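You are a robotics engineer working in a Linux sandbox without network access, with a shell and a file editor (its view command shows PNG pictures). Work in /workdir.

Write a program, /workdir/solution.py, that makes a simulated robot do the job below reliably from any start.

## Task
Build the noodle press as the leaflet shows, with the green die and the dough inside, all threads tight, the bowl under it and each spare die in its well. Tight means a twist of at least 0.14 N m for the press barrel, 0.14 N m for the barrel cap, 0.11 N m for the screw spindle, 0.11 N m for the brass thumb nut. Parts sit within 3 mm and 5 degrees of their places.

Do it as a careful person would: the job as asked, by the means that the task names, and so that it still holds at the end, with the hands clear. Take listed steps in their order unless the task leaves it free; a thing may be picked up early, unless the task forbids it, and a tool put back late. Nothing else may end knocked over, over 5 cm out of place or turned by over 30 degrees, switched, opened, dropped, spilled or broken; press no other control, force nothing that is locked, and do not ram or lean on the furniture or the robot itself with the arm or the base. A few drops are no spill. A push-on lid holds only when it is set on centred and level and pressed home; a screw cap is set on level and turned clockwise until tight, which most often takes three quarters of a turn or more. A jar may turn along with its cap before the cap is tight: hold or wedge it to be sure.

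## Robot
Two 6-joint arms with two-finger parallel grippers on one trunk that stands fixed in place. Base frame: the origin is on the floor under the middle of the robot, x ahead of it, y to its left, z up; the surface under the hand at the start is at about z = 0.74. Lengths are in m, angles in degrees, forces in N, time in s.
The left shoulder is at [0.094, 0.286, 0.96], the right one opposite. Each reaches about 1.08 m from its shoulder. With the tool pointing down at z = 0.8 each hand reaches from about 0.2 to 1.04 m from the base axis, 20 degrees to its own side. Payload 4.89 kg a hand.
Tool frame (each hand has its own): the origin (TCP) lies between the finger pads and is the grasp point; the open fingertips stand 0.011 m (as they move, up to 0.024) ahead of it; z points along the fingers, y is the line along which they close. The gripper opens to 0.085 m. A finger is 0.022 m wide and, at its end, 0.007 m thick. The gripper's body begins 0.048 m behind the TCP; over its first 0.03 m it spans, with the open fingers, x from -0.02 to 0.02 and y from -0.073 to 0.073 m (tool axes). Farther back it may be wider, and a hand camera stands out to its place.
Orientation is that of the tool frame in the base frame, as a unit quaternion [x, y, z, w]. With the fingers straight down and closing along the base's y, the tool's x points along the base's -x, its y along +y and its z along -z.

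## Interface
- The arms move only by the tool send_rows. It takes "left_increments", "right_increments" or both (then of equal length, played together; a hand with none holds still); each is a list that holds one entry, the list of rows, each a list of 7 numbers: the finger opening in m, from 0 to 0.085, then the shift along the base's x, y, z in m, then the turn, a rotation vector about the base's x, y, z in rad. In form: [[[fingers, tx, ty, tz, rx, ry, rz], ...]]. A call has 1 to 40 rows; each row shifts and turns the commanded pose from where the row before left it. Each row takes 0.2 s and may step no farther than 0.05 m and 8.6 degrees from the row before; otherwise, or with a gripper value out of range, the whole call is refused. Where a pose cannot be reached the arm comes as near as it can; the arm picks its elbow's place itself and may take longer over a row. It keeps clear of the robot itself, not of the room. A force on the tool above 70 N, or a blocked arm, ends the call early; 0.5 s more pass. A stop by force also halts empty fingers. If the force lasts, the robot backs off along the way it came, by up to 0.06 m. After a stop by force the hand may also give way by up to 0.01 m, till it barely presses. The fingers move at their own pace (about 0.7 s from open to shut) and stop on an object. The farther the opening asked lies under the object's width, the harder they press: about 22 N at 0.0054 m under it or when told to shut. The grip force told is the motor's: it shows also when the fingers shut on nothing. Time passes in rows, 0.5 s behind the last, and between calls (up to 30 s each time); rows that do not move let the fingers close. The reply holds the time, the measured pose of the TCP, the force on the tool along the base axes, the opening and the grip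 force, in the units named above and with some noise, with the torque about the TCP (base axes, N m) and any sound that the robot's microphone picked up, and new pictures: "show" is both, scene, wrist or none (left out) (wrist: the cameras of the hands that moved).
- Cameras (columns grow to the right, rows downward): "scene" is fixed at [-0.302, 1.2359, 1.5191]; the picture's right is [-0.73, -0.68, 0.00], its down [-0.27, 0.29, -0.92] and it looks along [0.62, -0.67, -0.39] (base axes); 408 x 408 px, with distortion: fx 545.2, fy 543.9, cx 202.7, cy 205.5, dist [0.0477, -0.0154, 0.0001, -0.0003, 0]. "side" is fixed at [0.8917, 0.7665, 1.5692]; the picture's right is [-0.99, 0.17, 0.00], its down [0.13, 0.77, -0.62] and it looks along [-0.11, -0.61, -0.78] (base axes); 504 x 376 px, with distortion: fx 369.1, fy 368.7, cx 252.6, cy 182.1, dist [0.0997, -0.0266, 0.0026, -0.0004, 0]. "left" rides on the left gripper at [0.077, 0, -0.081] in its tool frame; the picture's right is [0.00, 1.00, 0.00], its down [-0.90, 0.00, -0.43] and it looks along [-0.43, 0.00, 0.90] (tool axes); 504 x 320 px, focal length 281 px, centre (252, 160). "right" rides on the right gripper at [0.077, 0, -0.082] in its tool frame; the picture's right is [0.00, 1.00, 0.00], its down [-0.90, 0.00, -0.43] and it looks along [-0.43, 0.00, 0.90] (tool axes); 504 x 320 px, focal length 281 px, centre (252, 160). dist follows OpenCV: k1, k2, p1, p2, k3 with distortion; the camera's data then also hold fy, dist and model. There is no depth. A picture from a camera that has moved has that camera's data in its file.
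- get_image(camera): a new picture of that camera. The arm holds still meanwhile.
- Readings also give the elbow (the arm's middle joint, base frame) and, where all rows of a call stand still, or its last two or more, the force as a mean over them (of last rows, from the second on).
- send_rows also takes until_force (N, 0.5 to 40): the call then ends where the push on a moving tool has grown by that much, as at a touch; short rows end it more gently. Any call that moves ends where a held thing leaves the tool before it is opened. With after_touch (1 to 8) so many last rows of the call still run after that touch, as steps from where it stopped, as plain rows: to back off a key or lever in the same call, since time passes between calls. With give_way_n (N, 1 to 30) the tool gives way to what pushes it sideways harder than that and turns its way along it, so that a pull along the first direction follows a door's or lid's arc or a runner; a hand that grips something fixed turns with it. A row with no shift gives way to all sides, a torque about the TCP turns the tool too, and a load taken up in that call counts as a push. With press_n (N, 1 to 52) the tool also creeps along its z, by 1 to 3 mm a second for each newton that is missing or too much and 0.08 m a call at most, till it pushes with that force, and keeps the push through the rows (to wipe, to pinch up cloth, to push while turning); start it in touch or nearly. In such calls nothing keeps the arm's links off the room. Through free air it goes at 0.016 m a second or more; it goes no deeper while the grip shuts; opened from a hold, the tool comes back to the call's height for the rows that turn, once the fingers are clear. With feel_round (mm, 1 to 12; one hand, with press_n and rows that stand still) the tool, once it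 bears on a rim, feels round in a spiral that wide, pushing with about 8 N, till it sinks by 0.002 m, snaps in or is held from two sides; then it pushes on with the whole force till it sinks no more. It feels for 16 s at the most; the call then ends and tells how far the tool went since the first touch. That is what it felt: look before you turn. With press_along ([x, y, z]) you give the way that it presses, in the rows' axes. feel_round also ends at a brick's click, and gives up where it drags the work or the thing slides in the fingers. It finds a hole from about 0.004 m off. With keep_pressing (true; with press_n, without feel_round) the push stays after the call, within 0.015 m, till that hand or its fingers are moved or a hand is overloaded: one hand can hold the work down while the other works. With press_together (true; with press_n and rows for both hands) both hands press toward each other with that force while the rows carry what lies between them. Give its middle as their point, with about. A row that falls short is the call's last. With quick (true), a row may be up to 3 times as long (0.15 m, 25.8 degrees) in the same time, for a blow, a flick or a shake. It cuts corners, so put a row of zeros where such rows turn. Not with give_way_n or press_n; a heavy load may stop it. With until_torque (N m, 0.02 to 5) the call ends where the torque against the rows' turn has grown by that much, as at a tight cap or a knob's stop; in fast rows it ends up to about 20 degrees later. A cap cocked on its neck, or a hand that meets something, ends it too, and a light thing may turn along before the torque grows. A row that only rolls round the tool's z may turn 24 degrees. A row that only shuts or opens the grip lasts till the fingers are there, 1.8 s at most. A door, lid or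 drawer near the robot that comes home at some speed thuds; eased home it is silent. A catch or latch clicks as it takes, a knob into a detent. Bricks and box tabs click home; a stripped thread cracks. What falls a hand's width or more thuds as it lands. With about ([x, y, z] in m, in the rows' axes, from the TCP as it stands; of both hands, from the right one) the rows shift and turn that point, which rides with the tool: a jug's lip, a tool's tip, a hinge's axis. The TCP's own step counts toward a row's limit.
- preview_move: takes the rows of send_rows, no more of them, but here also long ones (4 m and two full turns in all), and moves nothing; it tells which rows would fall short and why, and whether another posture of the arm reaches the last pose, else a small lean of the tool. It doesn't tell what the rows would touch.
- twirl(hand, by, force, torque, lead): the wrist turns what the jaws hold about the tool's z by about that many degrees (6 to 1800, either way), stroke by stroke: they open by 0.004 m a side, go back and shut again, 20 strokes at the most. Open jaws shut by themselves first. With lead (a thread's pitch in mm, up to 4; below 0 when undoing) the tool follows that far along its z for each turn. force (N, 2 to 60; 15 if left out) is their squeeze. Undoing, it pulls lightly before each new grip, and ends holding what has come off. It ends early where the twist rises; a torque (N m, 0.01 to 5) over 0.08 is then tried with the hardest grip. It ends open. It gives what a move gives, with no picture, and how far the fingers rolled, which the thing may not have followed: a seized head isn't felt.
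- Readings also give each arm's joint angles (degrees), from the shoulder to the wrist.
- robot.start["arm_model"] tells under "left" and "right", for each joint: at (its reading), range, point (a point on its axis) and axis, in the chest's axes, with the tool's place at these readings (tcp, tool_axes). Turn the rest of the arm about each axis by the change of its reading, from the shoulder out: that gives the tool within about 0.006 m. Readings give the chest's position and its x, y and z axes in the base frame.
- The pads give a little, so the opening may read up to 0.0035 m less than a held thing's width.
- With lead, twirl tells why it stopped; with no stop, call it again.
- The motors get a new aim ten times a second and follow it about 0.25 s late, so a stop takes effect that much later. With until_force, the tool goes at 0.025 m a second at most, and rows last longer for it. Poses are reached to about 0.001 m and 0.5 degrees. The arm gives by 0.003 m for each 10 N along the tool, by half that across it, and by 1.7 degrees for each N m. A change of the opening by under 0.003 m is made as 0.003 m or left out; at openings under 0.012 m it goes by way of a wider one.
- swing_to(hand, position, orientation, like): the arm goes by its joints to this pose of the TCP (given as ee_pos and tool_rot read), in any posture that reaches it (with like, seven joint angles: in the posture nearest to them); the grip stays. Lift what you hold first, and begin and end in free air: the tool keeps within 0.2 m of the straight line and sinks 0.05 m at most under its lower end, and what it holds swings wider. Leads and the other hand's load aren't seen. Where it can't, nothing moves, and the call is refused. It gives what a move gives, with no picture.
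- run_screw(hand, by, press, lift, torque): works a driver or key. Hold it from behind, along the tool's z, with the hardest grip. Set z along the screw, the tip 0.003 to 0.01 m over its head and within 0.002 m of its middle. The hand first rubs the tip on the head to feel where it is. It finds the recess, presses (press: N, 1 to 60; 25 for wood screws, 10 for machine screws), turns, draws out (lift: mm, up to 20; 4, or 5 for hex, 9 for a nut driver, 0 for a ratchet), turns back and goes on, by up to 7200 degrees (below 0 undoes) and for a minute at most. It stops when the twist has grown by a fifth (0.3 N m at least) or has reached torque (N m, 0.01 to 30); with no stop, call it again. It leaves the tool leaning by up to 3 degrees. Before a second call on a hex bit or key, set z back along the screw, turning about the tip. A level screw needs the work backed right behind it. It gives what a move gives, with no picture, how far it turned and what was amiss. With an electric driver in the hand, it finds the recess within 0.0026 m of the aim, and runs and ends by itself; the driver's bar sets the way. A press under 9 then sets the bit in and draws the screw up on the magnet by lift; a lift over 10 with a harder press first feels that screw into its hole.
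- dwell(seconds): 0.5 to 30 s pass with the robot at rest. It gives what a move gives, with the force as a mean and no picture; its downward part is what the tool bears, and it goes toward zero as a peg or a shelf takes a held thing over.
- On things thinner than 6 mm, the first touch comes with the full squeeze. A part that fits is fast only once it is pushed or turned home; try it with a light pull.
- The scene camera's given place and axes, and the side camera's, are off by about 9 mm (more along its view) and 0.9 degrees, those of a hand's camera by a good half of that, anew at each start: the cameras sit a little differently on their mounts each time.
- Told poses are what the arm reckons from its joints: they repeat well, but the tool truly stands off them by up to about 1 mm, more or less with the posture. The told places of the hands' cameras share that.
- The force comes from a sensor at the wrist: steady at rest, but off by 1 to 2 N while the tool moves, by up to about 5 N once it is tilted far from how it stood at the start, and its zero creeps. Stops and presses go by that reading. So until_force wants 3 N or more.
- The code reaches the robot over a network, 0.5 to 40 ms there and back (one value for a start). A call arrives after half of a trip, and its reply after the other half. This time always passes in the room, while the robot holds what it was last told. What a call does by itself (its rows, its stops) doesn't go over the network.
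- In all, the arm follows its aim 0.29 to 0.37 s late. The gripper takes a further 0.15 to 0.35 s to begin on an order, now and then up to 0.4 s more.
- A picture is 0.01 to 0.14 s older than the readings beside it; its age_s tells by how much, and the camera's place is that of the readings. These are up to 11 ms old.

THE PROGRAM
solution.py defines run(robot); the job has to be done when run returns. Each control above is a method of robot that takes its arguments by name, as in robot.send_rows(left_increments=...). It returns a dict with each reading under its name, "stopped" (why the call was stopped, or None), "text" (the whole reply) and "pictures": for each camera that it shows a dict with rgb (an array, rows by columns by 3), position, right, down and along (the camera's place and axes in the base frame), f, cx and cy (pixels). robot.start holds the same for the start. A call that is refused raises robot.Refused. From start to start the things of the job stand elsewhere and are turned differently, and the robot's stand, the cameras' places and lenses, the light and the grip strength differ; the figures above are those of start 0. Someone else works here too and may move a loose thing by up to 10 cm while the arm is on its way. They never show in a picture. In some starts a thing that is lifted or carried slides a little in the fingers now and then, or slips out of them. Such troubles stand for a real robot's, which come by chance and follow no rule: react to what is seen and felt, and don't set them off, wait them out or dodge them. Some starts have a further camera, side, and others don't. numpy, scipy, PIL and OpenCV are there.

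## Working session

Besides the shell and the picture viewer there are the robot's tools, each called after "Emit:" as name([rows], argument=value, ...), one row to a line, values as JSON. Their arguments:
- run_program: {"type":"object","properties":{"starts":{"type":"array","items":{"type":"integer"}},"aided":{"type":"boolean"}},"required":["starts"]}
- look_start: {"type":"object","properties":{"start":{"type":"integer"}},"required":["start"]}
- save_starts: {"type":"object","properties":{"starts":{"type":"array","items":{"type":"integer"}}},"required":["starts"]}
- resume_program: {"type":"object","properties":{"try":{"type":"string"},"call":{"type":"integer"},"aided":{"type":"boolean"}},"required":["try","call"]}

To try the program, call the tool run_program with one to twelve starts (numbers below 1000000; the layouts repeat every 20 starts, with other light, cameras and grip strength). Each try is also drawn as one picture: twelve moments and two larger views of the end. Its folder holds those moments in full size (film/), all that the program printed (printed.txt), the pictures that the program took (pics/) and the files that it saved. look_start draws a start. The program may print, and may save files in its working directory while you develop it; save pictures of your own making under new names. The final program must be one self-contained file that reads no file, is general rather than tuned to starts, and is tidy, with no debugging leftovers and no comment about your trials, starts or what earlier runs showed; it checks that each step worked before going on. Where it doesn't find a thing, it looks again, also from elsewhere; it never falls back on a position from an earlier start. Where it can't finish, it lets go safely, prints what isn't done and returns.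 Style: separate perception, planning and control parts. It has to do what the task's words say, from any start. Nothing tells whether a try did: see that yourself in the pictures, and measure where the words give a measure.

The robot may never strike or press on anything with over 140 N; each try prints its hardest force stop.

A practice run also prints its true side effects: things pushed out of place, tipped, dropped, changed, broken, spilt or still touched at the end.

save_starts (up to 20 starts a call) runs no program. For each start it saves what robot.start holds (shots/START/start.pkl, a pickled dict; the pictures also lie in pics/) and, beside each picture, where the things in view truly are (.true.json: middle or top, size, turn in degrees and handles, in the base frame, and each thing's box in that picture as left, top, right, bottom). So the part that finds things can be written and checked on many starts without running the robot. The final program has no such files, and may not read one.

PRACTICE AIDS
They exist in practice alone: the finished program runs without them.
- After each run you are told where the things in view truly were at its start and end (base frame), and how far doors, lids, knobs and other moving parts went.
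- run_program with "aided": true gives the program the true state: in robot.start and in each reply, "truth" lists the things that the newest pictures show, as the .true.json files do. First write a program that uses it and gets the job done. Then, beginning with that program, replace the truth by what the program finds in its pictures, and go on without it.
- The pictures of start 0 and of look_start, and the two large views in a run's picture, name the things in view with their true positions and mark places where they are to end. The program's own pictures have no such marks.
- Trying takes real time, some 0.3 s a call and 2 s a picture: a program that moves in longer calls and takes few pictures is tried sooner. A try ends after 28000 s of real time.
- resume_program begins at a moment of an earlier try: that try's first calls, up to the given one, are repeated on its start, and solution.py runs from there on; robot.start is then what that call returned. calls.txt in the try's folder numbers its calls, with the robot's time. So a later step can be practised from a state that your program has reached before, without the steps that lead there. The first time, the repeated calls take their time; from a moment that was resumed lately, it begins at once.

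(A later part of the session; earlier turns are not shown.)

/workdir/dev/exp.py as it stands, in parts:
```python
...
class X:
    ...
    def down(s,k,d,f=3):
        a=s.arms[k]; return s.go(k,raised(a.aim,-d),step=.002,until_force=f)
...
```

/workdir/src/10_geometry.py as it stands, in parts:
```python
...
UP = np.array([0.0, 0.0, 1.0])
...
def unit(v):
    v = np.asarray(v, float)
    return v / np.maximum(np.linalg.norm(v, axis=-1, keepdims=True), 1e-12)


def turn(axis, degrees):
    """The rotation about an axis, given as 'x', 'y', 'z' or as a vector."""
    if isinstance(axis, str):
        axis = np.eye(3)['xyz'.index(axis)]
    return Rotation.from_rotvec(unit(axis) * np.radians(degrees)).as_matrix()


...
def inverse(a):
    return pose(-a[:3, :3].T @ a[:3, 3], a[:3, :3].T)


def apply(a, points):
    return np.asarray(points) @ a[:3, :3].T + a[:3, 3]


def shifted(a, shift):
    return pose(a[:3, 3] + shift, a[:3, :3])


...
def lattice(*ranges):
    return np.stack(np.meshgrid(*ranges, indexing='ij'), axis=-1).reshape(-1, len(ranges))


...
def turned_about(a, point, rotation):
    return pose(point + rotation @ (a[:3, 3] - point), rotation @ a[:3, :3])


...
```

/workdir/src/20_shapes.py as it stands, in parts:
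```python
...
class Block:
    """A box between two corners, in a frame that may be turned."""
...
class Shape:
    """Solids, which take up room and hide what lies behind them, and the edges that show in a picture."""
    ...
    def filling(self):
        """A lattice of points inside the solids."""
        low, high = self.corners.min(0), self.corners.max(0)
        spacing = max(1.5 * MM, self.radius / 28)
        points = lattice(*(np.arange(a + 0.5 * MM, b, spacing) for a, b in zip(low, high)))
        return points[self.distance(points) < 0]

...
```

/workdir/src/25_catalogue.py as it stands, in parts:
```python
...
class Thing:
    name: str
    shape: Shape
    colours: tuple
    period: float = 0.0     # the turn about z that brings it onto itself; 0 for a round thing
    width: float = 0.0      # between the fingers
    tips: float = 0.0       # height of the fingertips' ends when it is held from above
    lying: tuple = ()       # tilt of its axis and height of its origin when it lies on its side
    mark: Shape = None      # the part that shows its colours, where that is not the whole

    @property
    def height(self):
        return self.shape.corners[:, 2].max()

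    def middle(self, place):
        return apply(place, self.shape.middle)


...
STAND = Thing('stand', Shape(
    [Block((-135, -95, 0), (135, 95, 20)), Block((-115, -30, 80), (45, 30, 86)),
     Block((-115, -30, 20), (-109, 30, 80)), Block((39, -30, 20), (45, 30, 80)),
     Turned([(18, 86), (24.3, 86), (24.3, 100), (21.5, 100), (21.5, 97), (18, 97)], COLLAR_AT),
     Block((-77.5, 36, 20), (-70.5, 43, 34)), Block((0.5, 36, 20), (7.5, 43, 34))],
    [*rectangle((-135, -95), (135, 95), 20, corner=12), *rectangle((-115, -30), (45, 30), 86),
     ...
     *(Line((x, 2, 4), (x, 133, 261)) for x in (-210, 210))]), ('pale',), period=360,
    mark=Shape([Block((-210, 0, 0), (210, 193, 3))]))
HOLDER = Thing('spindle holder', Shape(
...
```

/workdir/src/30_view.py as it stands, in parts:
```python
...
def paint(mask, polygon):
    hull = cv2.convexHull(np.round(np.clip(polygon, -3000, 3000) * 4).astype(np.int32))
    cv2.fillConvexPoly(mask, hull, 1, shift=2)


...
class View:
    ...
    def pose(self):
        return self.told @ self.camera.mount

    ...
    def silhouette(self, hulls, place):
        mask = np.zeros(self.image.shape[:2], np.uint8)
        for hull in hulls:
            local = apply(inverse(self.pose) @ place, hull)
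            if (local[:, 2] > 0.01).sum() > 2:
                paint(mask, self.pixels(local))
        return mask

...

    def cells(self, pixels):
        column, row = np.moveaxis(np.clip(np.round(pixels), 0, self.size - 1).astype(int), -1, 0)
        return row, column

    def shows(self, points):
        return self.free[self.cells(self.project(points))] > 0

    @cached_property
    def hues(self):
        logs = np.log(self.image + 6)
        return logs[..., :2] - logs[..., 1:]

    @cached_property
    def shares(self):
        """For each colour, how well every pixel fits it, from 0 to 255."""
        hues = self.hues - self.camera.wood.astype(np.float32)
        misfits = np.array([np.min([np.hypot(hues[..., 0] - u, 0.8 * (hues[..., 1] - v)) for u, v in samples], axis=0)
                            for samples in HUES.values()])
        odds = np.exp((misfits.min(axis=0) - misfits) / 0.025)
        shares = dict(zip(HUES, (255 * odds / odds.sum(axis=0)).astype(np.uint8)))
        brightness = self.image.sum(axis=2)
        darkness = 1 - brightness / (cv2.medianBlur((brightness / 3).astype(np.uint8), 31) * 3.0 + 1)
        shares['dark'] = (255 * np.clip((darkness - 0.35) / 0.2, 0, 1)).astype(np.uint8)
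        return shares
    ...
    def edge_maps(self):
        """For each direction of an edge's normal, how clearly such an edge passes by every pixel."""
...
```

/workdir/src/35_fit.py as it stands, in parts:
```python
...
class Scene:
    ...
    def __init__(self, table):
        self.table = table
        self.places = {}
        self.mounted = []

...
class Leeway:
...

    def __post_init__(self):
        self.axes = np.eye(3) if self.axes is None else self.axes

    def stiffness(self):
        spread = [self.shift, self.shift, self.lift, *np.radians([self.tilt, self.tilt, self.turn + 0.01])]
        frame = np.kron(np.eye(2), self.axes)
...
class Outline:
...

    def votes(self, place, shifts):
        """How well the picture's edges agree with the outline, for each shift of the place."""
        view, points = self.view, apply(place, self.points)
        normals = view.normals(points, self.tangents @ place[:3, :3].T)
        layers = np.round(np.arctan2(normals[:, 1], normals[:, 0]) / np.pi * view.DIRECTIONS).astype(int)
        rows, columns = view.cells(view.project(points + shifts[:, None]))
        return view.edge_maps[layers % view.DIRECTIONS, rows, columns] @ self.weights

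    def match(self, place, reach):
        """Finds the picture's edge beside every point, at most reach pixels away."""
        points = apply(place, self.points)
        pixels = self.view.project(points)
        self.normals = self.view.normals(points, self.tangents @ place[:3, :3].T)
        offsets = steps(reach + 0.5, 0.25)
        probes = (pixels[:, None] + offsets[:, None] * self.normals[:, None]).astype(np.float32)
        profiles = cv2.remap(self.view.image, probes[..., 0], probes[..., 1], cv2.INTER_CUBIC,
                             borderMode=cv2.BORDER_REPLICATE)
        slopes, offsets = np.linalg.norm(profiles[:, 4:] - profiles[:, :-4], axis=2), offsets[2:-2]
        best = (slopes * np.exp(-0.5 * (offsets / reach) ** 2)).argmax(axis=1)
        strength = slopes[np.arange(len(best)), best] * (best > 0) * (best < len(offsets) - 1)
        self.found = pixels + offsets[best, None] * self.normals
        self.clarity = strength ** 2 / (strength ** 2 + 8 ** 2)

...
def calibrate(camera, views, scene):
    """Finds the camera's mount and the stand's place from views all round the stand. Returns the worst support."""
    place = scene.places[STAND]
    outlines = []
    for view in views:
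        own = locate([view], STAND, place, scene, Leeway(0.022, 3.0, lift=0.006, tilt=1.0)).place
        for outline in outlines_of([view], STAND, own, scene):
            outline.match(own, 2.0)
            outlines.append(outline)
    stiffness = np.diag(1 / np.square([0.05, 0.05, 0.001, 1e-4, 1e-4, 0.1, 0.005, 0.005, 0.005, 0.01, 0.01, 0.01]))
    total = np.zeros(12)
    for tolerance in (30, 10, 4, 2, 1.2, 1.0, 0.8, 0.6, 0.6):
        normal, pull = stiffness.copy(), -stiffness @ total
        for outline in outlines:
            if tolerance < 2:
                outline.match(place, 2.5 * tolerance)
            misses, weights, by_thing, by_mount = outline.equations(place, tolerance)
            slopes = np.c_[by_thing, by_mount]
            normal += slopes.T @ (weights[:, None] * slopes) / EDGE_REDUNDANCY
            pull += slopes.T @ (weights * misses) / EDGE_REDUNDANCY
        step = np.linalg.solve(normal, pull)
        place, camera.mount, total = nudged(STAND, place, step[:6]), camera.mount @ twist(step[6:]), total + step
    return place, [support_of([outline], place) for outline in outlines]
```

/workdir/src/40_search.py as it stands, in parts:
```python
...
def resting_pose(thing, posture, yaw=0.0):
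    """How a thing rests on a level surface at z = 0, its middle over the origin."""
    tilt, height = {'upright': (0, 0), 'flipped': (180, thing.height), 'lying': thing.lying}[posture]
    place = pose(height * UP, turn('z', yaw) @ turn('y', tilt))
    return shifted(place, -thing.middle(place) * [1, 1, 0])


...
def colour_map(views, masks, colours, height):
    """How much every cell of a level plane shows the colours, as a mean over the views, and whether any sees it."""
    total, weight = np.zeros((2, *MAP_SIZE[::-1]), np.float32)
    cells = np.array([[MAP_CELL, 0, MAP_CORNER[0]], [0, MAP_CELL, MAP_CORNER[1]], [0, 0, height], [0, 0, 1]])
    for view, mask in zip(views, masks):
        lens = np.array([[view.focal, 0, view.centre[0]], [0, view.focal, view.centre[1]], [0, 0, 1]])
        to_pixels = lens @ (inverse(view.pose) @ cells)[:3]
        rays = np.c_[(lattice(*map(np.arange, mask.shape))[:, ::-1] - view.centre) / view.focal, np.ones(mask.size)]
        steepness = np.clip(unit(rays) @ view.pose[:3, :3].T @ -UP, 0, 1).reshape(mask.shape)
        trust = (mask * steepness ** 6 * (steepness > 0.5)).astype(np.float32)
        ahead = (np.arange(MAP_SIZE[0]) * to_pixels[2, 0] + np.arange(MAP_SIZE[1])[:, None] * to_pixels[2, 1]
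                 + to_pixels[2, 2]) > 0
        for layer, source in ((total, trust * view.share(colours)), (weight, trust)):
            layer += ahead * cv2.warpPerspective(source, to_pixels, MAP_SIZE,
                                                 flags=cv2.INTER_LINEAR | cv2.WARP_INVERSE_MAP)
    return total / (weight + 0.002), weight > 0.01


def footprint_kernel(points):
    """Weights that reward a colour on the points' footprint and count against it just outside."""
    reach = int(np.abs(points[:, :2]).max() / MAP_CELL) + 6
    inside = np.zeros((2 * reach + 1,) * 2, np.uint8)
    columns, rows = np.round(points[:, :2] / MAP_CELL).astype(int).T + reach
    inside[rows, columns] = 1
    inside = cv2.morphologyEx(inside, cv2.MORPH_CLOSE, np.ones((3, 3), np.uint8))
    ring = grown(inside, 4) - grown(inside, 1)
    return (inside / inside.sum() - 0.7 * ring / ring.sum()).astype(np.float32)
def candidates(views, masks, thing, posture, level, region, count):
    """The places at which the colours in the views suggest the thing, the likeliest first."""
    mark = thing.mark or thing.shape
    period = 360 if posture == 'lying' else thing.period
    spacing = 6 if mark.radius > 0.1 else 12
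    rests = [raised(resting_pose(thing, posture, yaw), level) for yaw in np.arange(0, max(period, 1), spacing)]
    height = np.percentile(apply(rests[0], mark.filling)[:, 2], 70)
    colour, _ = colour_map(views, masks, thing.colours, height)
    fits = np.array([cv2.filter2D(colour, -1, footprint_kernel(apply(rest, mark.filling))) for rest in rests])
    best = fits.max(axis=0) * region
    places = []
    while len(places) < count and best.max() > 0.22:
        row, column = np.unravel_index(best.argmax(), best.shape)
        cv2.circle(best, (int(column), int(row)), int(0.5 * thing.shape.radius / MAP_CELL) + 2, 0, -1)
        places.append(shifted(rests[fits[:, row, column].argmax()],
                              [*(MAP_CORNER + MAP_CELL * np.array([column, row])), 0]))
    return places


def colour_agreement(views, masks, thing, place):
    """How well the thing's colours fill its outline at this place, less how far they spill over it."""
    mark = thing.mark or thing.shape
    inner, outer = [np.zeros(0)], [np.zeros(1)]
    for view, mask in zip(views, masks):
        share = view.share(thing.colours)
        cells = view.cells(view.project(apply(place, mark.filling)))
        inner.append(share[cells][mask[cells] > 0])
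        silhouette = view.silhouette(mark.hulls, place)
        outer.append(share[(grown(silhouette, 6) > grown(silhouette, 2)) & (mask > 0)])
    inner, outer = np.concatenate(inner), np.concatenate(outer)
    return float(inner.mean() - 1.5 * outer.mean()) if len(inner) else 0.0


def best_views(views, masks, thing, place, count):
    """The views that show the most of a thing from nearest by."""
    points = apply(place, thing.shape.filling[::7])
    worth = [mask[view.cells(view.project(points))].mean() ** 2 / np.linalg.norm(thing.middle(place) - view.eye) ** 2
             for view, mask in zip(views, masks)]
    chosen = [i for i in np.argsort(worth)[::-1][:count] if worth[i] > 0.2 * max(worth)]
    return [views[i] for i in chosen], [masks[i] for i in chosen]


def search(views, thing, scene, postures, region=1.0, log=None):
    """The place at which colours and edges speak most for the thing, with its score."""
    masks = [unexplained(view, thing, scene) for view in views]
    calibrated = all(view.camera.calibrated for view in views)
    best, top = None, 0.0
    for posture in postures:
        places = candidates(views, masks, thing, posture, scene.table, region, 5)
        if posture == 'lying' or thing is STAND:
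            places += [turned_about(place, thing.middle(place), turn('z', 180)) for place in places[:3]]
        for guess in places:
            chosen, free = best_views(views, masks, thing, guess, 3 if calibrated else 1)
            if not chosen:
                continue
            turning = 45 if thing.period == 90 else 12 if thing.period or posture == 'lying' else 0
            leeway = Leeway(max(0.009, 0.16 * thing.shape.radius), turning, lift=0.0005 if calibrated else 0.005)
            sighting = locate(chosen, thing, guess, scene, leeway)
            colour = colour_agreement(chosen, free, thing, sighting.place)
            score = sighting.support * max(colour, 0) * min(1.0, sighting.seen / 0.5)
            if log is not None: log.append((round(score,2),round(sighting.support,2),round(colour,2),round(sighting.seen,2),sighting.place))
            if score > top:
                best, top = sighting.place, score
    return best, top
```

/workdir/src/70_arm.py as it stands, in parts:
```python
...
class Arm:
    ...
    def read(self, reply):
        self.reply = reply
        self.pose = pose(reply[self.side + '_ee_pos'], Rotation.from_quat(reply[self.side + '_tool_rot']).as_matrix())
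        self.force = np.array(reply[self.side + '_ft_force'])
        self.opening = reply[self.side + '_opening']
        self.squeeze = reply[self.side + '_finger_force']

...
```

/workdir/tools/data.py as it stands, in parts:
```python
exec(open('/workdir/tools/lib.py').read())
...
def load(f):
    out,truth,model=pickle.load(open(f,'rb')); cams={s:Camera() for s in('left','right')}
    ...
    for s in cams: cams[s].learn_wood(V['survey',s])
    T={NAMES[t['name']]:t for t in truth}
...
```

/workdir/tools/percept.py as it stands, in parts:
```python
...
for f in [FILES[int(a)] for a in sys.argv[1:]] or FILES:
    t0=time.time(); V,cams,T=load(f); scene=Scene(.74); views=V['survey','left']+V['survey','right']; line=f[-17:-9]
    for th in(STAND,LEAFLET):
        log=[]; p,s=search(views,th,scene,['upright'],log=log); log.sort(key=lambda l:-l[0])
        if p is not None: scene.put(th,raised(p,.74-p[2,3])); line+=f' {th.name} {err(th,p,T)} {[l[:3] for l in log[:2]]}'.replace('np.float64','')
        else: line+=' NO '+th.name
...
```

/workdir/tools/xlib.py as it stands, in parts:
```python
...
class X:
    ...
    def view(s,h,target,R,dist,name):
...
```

View /workdir/view/a.png

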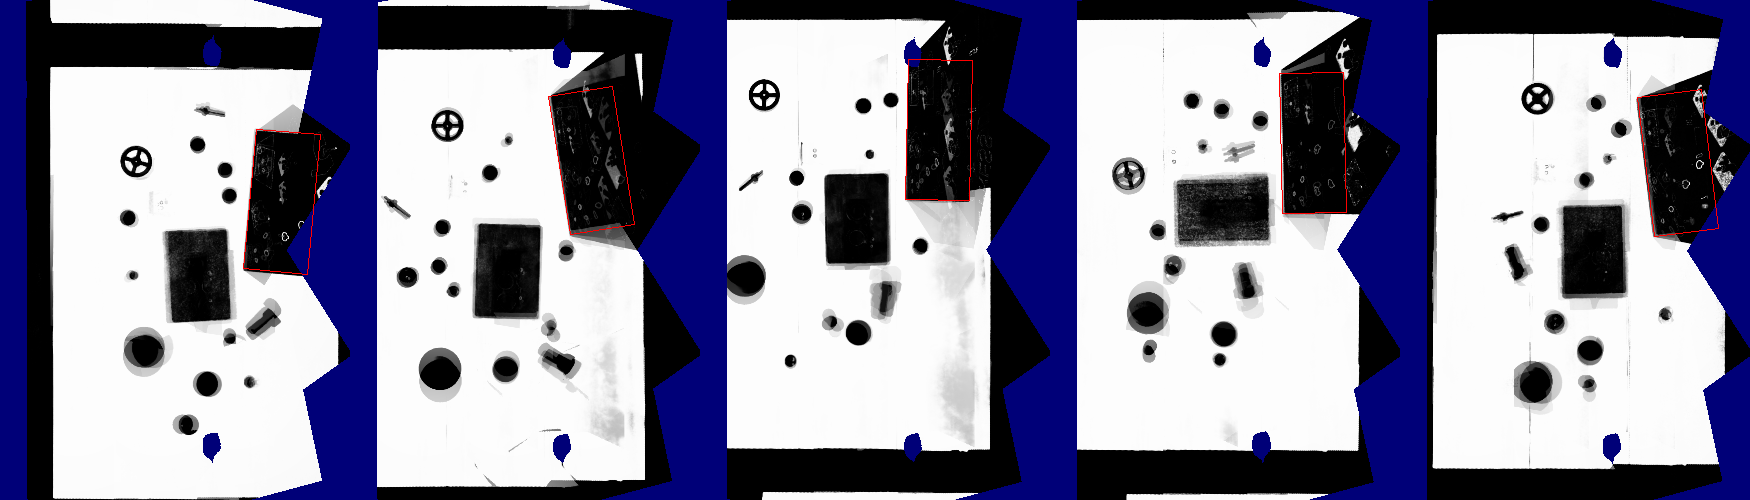

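View /workdir/view/b.png

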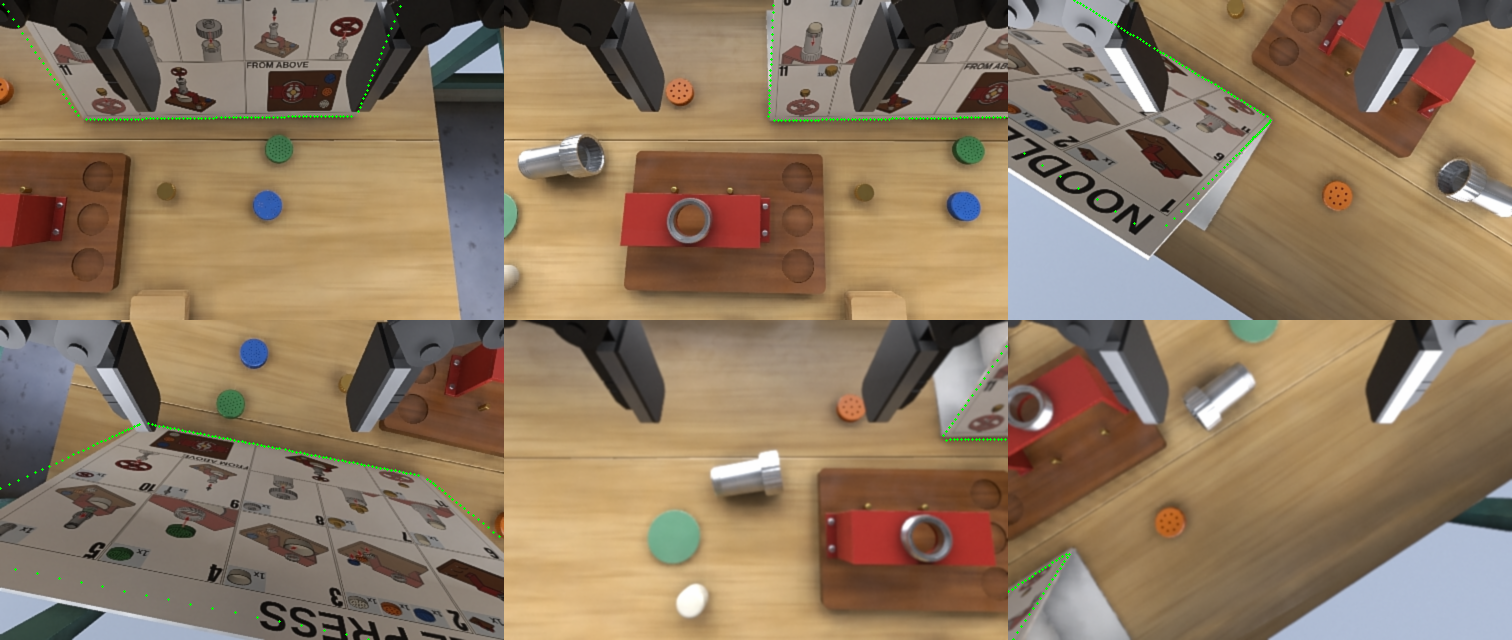

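```bash
cd /workdir && python3 - <<'EOF'
s=open('src/40_search.py').read()
s=s.replace('''    return shifted(place, -thing.middle(place) * [1, 1, 0])''','''    return shifted(place, -apply(place, thing.mark.middle) * [1, 1, 0])''')
s=s.replace('''        rays = np.c_[(lattice(*map(np.arange, mask.shape))[:, ::-1] - view.centre) / view.focal, np.ones(mask.size)]
        steepness = np.clip(unit(rays) @ view.pose[:3, :3].T @ -UP, 0, 1).reshape(mask.shape)
        trust = (mask * steepness ** 6 * (steepness > 0.5)).astype(np.float32)
''','''        trust = mask * view.steepness ** 6 * (view.steepness > 0.5)
''')
s=s.replace('''    """How much every cell of a level plane shows the colours, as a mean over the views, and whether any sees it."""''','''    """How much every cell of a level plane shows the colours, as a mean over the views."""''')
s=s.replace('''    return total / (weight + 0.002), weight > 0.01
''','''    return total / (weight + 0.002)


def table_top(views, height):
    """The cells of the map that lie on the table: the hull of the largest wooden area."""
    wood = (colour_map(views, [view.free for view in views], ('wood',), height) > 0.6).astype(np.uint8)
    _, labels, areas, _ = cv2.connectedComponentsWithStats(cv2.erode(wood, np.ones((5, 5), np.uint8)))
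    top = np.zeros_like(wood)
    paint(top, np.argwhere(labels == 1 + areas[1:, cv2.CC_STAT_AREA].argmax())[:, ::-1])
    return top
''')
s=s.replace("    mark = thing.mark or thing.shape\n    period","    mark = thing.mark\n    period").replace("colour, _ = colour_map","colour = colour_map")
s=s.replace('''    mark = thing.mark or thing.shape
    inner''','''    inner''').replace("apply(place, mark.filling)))\n        inner","apply(place, thing.mark.filling)))\n        inner").replace("view.silhouette(mark.hulls, place)","view.silhouette(thing.shape.hulls, place)")
s=s.replace("region=1.0, log=None","log=None").replace("scene.table, region, 5)","scene.table, scene.top, 5)")
s=s.replace("""        if posture == 'lying' or thing is STAND:
            places += [turned_about(place, thing.middle(place), turn('z', 180)) for place in places[:3]]""","""        if posture == 'lying' or thing.period == 360:
            places += [turned_about(place, apply(place, thing.mark.middle), turn('z', 180)) for place in places[:3]]""")
s=s.replace("points = apply(place, thing.shape.filling[::7])","points = apply(place, thing.mark.filling[::7])")
open('src/40_search.py','w').write(s)
s=open('src/25_catalogue.py').read()
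s=s.replace("mark=Shape([Block((-210, 0, 0), (210, 193, 3))]))","mark=Shape([Block((-210, 0, 0), (210, 40, 3))]))")
s=s.replace('''    @property
    def height(self):''','''    def __post_init__(self):
        self.mark = self.mark or self.shape

    @property
    def height(self):''')
open('src/25_catalogue.py','w').write(s)
s=open('src/30_view.py').read()
s=s.replace('''    @cached_property
    def hues(self):''','''    @cached_property
    def steepness(self):
        """For every pixel, the cosine of the angle between its ray and straight down."""
        rays = (lattice(*map(np.arange, self.size[::-1]))[:, ::-1] - self.centre) / self.focal
        downward = unit(np.c_[rays, np.ones(len(rays))]) @ self.told[:3, :3].T @ -UP
        return downward.reshape(self.size[::-1]).astype(np.float32)

    @cached_property
    def hues(self):''')
open('src/30_view.py','w').write(s)
s=open('src/35_fit.py').read()
s=s.replace("        self.table = table\n","        self.table = table\n        self.top = None\n")
open('src/35_fit.py','w').write(s)
s=open('tools/percept.py').read()
s=s.replace("line=f[-17:-9]","line=f[-17:-9]; scene.top=table_top(views,.74)")
open('tools/percept.py','w').write(s)
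EOF
python3 -m cProfile -s cumtime tools/percept.py 0 | head -40 | cut -c1-700
```

```text
start100 stand (6.0,1.0,-6.7,-0.0°) [((0.66), (0.77), 0.86), ((0.2), (0.31), 0.65)] leaflet (-2.0,0.5,0.6,-0.3°) [((0.55), (0.81), 0.68), ((0.17), (0.72), 0.47)] 15.6
    left (-0.1,0.3,-0.1,-0.0°) [0.77 0.73 0.78 0.76 0.77 0.72 0.78] [ 1.693 -2.747 -7.762] [ 0.276 -0.322 -0.022]
    right (-1.3,0.3,-1.6,-0.1°) [0.83 0.8  0.82 0.86 0.82 0.84 0.78] [ 0.632  0.305 -6.079] [-0.207  0.337  0.002]
     | leafle (-0.9,0.6,0.2,-0.2°) 0.88*0.67 0.09 | bowl (0.2,0.4,0.2) 0.71*0.93 0.1 | wheel (-1.4,-0.4,0.2,0.1°) 0.78*0.94 0.05 | saucer (0.1,0.3,0.2) 0.74*0.94 0.17 | barrel (-0.6,0.5,-0.0) 0.65*0.69 0.18 | cap (0.1,-0.3,0.1) 0.77*0.91 0.21 | green  (-2.0,0.4,-0.0) 0.85*0.89 - | orange (-1.1,0.4,-0.1) 0.85*0.92 - | blue d (-1.5,-0.2,-0.2) 0.8*0.92 - | white  (-1.3,0.2,-0.3) 0.85*0.98 0.18 | dough (0.9,0.1,-0.0) 0.82*0.9 0.15 | spindl (-3.7,-0.4,-0.2) 0.57*0.82 0.29 | piston (-0.0,-0.3,0.0) 0.73*0.67 0.21 | thumb  (-0.4,-0.6,-0.0) 0.65*0.85 - | spindl (-1.7,-0.0,-0.4,0.2°) 0.89*0.84 0.23 34.6
         2250187 function calls (2235488 primitive calls) in 35.298 seconds

   Ordered by: cumulative time

   ncalls  tottime  percall  cumtime  percall filename:lineno(function)
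    391/1    0.008    0.000   35.301   35.301 {built-in method builtins.exec}
        1    0.004    0.004   35.301   35.301 percept.py:1(<module>)
      111    0.050    0.000   27.069    0.244 35_fit.py:150(locate)
       17    0.010    0.001   25.298    1.488 40_search.py:101(search)
      111    0.036    0.000   23.895    0.215 35_fit.py:136(align)
     1803    0.056    0.000   23.760    0.013 {built-in method builtins.sum}
     2859    0.067    0.000   22.731    0.008 35_fit.py:144(<genexpr>)
     1740    6.561    0.004   22.664    0.013 35_fit.py:84(votes)
    11846    0.083    0.000   11.230    0.001 30_view.py:62(project)
        2    0.006    0.003    7.860    3.930 35_fit.py:173(calibrate)
    18839    5.996    0.000    5.996    0.000 30_view.py:59(pixels)
    41715    5.267    0.000    5.278    0.000 10_geometry.py:38(apply)
       17    0.026    0.002    4.756    0.280 40_search.py:60(candidates)
     3860    0.141    0.000    3.817    0.001 30_view.py:87(cells)
      266    3.201    0.012    3.201    0.012 {filter2D}
    29696    0.052    0.000    3.005    0.000 fromnumeric.py:51(_wrapfunc)
       78    0.030    0.000    2.573    0.033 functools.py:1009(__get__)
    15658    0.043    0.000    2.363    0.000 fromnumeric.py:2241(clip)
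      343    0.007    0.000    2.294    0.007 35_fit.py:124(outlines_of)
      730    0.057    0.000    2.287    0.003 35_fit.py:61(__init__)
    15658    2.265    0.000    2.265    0.000 _methods.py:98(_clip)
    10667    0.017    0.000    2.264    0.000 {method 'clip' of 'numpy.ndarray' objects}
       18    0.401    0.022    2.221    0.123 40_search.py:24(colour_map)
       56    0.005    0.000    1.946    0.035 __init__.py:1(<module>)
      730    0.071    0.000    1.418    0.002 20_shapes.py:154(visible_edges)
       26    0.337    0.013    1.376    0.053 30_view.py:122(edge_maps)
    35954    0.356    0.000    1.356    0.000 _linalg.py:2623(norm)
    63040    1.321    0.000    1.321    0.000 {method 'reduce' of 'numpy.ufunc' objects}
        1    0.001    0.001    1.253    1.253 40_search.py:40(table_top)
     1502    0.303    0.000    1.139    0.001 35_fit.py:92(match)
     1685    0.016    0.000    1.136    0.001 20_shapes.py:151(hides)
```

```bash
cd /workdir && python3 - <<'EOF'
s=open('src/35_fit.py').read()
a=s.index('    def votes('); b=s.index('    def match(')
s=s[:a]+'''    def votes(self, place, shifts):
        """How well the picture's edges agree with the outline, for each shift of the place."""
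        view, every = self.view, len(self.points) // 160 + 1
        points = apply(place, self.points[::every])
        normals = view.normals(points, self.tangents[::every] @ place[:3, :3].T)
        layers = np.round(np.arctan2(normals[:, 1], normals[:, 0]) / np.pi * view.DIRECTIONS).astype(np.int32)
        local = apply(inverse(view.pose), points).astype(np.float32)
        moves = (shifts @ view.pose[:3, :3]).astype(np.float32)
        scale = view.focal / np.maximum(local[:, 2] + moves[:, 2:], 0.01)
        columns, rows = (np.clip((local[:, k] + moves[:, k, None]) * scale + float(view.centre[k] + 0.5),
                                 0, int(view.size[k] - 1)).astype(np.int32) for k in (0, 1))
        return every * view.edge_maps[layers % view.DIRECTIONS, rows, columns] @ self.weights[::every]

'''+s[b:]
s=s.replace("return every * view.edge_maps[layers % view.DIRECTIONS, rows, columns] @ self.weights[::every]","return view.edge_maps[layers % view.DIRECTIONS, rows, columns] @ (every * self.weights[::every])")
s=s.replace("[0.05, 0.05, 0.001, 1e-4,","[0.05, 0.05, 1e-5, 1e-4,").replace("1e-4, 1e-4, 0.1, 0.005","1e-5, 1e-5, 0.1, 0.005")
open('src/35_fit.py','w').write(s)
EOF
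(python3 tools/percept.py 0 1 2 3 4 > /tmp/a.txt & python3 tools/percept.py 5 6 7 8 9 > /tmp/b.txt; wait); cat /tmp/a.txt /tmp/b.txt | sed 's/np.float64//g' | grep -v '^    \(left\|right\)' | sed 's/(\([-0-9.]*\),\([-0-9.]*\),[-0-9.]*/(\1,\2/g; s/0\.\([0-9]\)/.\1/g' | cut -c1-620
```

```text
start100 stand (6.0,1.0,-.0°) [((.66), (.77), .86), ((.2), (.31), .65)] leaflet (-2.0,.5,-.3°) [((.55), (.81), .68), ((.17), (.72), .47)] 7.0
     | leafle (-1.2,.6,-.2°) .77*.65 .09 | bowl (.2,.4) .71*.93 .1 | wheel (-1.0,-.5,-.0°) .76*.93 .05 | saucer (.1,.3) .74*.94 .17 | barrel (-.6,.5) .65*.69 .18 | cap (.1,-.3) .77*.91 .22 | green  (-1.9,.2) .82*.88 - | orange (-1.4,.2) .84*.92 - | blue d (-.3,.1) .82*.91 - | white  (-1.4,.2) .86*.98 .18 | dough (.9,.1) .81*.9 .15 | spindl (-3.2,.2) .58*.81 .29 | piston (-.0,-.3) .73*.67 .21 | thumb  (-.6,-.1) .66*.86 - | spindl (-1.6,-.2,.2°) .88*.8 .26 17.3
start101 stand (-5.1,8.1,.1°) [((.75), (.84), .9), ((.22), (.31), .7)] leaflet (4.5,-7.4,5.3°) [((.12), (.74), .16), ((.04), (.6), .08)] 5.6
     | leafle (2.0,-.6,.2°) .75*.43 .06 | bowl (.2,-1.8) .75*.94 .11 | wheel (.2,-.4,-.2°) .78*.94 .06 | saucer (.8,-1.3) .8*.95 .14 | barrel (-.1,-1.7) .68*.74 .28 | cap (1.1,-.5) .78*.86 .23 | green  (.3,-1.0) .81*.85 - | orange (1.0,-.8) .84*.95 - | blue d (1.3,-.4) .89*.93 - | white  (.8,-1.3) .83*.98 .2 | dough (.8,-1.7) .82*.94 .24 | spindl (-1.4,-1.5) .57*.87 .05 | piston (-.1,-1.4) .68*.88 .17 | thumb  (-.6,.2) .63*.92 - | spindl (.1,-.7,-.2°) .85*.65 .3 16.6
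start102 stand (3.5,2.5,-.7°) [((.67), (.77), .87), ((.2), (.32), .64)] leaflet (3.7,-14.0,.3°) [((.47), (.81), .58), ((.09), (.51), .17)] 5.9
     | leafle (.3,-8.8,.2°) .69*.6 .07 | bowl (.1,-.5) .67*.91 .1 | wheel (-.5,-.1,.3°) .65*.89 .06 | saucer (-.2,-.5) .76*.94 .16 | barrel (-.2,-.6) .63*.72 .2 | cap (-1.0,-.7) .77*.87 .19 | green  (-.0,-.4) .66*.92 - | orange (.5,-.6) .65*.82 - | blue d (1.4,.1) .71*.91 - | white  (.6,.3) .74*.97 .19 | dough (-.2,-.3) .78*.87 .0 | spindl (-.4,-.6) .52*.81 .32 | piston (-.6,-.3) .73*.85 .18 | thumb  (-.3,.3) .59*.69 - | spindl (.5,-.4,.1°) .68*.72 .3 17.3
start103 stand (1.5,-2.2,-.2°) [((.6), (.65), .92), ((.28), (.31), .9)] leaflet (83.2,81.8,-99.9°) [((.08), (.45), .18), ((.08), (.4), .23)] 5.1
     | leafle (-28.8,14.5,172.1°) .47*.26 .03 | bowl (-.9,-.2) .73*.96 .11 | wheel (-.1,.1,-.2°) .79*.95 .09 | saucer (-.3,.2) .77*.95 - | barrel (-.9,-1.4) .61*.85 .17 | cap (.2,.2) .77*.86 .23 | green  (-1.2,.2) .83*.94 - | orange (.1,-.0) .81*.73 - | blue d (.5,-.5) .89*.92 - | white  (.2,.5) .86*.98 .19 | dough (-.0,-.3) .76*.91 .12 | spindl (1.4,-1.2) .55*.87 .21 | piston (.1,.5) .57*.84 .27 | thumb  (-.9,.1) .76*.93 - | spindl (-.0,.4,.1°) .92*.65 .37 14.1
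start104 stand (-4.9,8.3,-.6°) [((.59), (.73), .81), ((.21), (.5), .41)] leaflet (8.3,124.9,-.2°) [((.18), (.49), .41), ((.0), (.8), -.07)] 5.4
     | leafle (.8,.5,.7°) .71*.7 .09 | bowl (.4,.3) .67*.95 .09 | wheel (.5,.5,-.6°) .73*.93 .04 | saucer (.1,1.3) .68*.95 .13 | barrel (-.7,.9) .7*.84 .18 | cap (-.4,.4) .79*.88 .2 | green  (-.3,.6) .74*.96 - | orange (-.3,.4) .81*.97 - | blue d (-.0,.9) .87*.94 - | white  (-.8,.3) .87*.99 .23 | dough (.8,1.4) .82*.94 .09 | spindl (-2.2,.6) .64*.91 .07 | piston (.6,.5) .65*.93 .17 | thumb  (-.1,1.0) .69*.92 - | spindl (.0,.6,-.0°) .93*.89 .31 13.8
start105 stand (-3.2,.7,-.2°) [((.76), (.82), .93), ((.22), (.53), .42)] leaflet (-848.3,188.7,-179.1°) [((.53), (.91), .69), ((.48), (.87), .62)] 7.2
     | leafle (-859.4,24.6,-179.5°) .61*.44 .27 | bowl (1.5,.4) .58*.7 .08 | wheel (1.3,-.9,.3°) .7*.9 .08 | saucer (-.4,.2) .68*.92 .1 | barrel (-.5,2.6) .58*.64 .17 | cap (4.5,1.8) .54*.77 .21 | green  (.5,-.1) .8*.96 - | orange (1.5,-.4) .81*.97 - | blue d (2.1,.1) .88*.95 - | white  (1.6,-.1) .86*.98 .17 | dough (1.8,-.7) .71*.83 .14 | spindl (184.3,7.9) .41*.22 .04 | piston (-1.0,1.2) .5*.87 .19 | thumb  (1.4,-.7) .73*.93 .38 | spindl (1.2,-.1,-.0°) .91*.85 .32 16.6
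start106 stand (5.2,-3.8,-.1°) [((.69), (.79), .88), ((.18), (.54), .34)] leaflet (55.8,12.5,-4.1°) [((.09), (.53), .17), ((.04), (.3), .12)] 4.8
     | leafle (-34.0,89.4,176.1°) .61*.22 .02 | bowl (-.2,-.0) .68*.95 .01 | wheel (-1.1,-.8,-.4°) .57*.66 .06 | saucer (1.0,.0) .78*.94 .18 | barrel (-1.1,.4) .63*.72 .22 | cap (.3,.2) .64*.78 .02 NO green die | orange (-2.8,3.0) .52*.86 - | blue d (2.3,-.3) .74*.9 - | white  (-1.5,.5) .53*.83 .16 | dough (1.9,-.6) .63*.88 .1 | spindl (1.9,.3) .51*.8 .09 | piston (.0,.3) .77*.91 .2 | thumb  (-.5,-.3) .57*.81 - | spindl (534.2,614.2,11.9°) .43*.89 .37 14.4
start107 stand (-.3,-1.6,-.0°) [((.79), (.86), .92), ((.35), (.55), .63)] leaflet (-1.5,.1,-.2°) [((.55), (.88), .66), ((.48), (.88), .62)] 5.4
     | leafle (-816.2,455.3,177.7°) .83*.73 .19 | bowl (-.4,.3) .7*.88 .0 | wheel (-.5,.4,.1°) .77*.92 .04 | saucer (.1,.3) .8*.95 .19 | barrel (-1.0,.1) .62*.8 .26 | cap (-.3,.1) .84*.88 .25 | green  (-.6,-.7) .82*.97 - | orange (.1,-.2) .77*.77 - | blue d (.2,-1.0) .87*.94 - | white  (-.9,-.1) .8*.96 .17 | dough (-.6,.7) .82*.85 .13 | spindl (-.9,-3.5) .65*.83 .25 | piston (-1.0,-.4) .73*.93 .22 | thumb  (-.2,-.5) .75*.95 .29 | spindl (-.7,-.3,.2°) .86*.88 .38 15.9
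start108 stand (1.0,-6.4,-.0°) [((.66), (.72), .92), ((.24), (.55), .44)] leaflet (-832.4,851.0,-172.4°) [((.18), (.71), .35), ((.15), (.67), .32)] 6.0
     | leafle (.6,.6,-.1°) .74*.69 .17 | bowl (.4,.4) .76*.93 .11 | wheel (1.7,.5,.3°) .78*.91 .06 | saucer (1.3,.3) .77*.95 .12 | barrel (1.2,.9) .74*.8 .15 | cap (1.0,.7) .77*.88 .2 | green  (.6,.5) .8*.96 - | orange (2.0,.3) .81*.91 - | blue d (.9,.2) .82*.9 - | white  (.2,1.0) .85*.97 .2 | dough (1.2,.2) .69*.92 .07 | spindl (-1.3,1.0) .58*.82 .06 | piston (.1,.7) .71*.68 .16 | thumb  (.1,.5) .68*.89 - | spindl (.8,1.0,-.1°) .9*.82 .21 14.2
start109 stand (1.1,8.7,-.2°) [((.7), (.77), .91), ((.17), (.47), .36)] leaflet (-80.4,879.4,-177.3°) [((.21), (.63), .46), ((.21), (.59), .51)] 3.6
     | leafle (-799.5,-325.4,-176.9°) .64*.48 .22 | bowl (.4,-.1) .63*.9 .03 | wheel (1.1,.1,-.4°) .75*.94 .05 | saucer (.3,-.1) .72*.95 .12 | barrel (.6,.1) .61*.78 .18 | cap (.4,.8) .72*.85 .11 | green  (.7,-.5) .82*.93 - | orange (-.1,-.8) .78*.97 - | blue d (.7,-.2) .89*.94 - | white  (.3,.2) .82*.98 .2 | dough (1.0,.2) .79*.96 .06 | spindl (-1.0,-1.4) .61*.89 .07 | piston (-.5,-.3) .61*.92 .15 | thumb  (.7,.2) .68*.79 - | spindl (.7,-.2,-.2°) .93*.77 .42 12.3
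```

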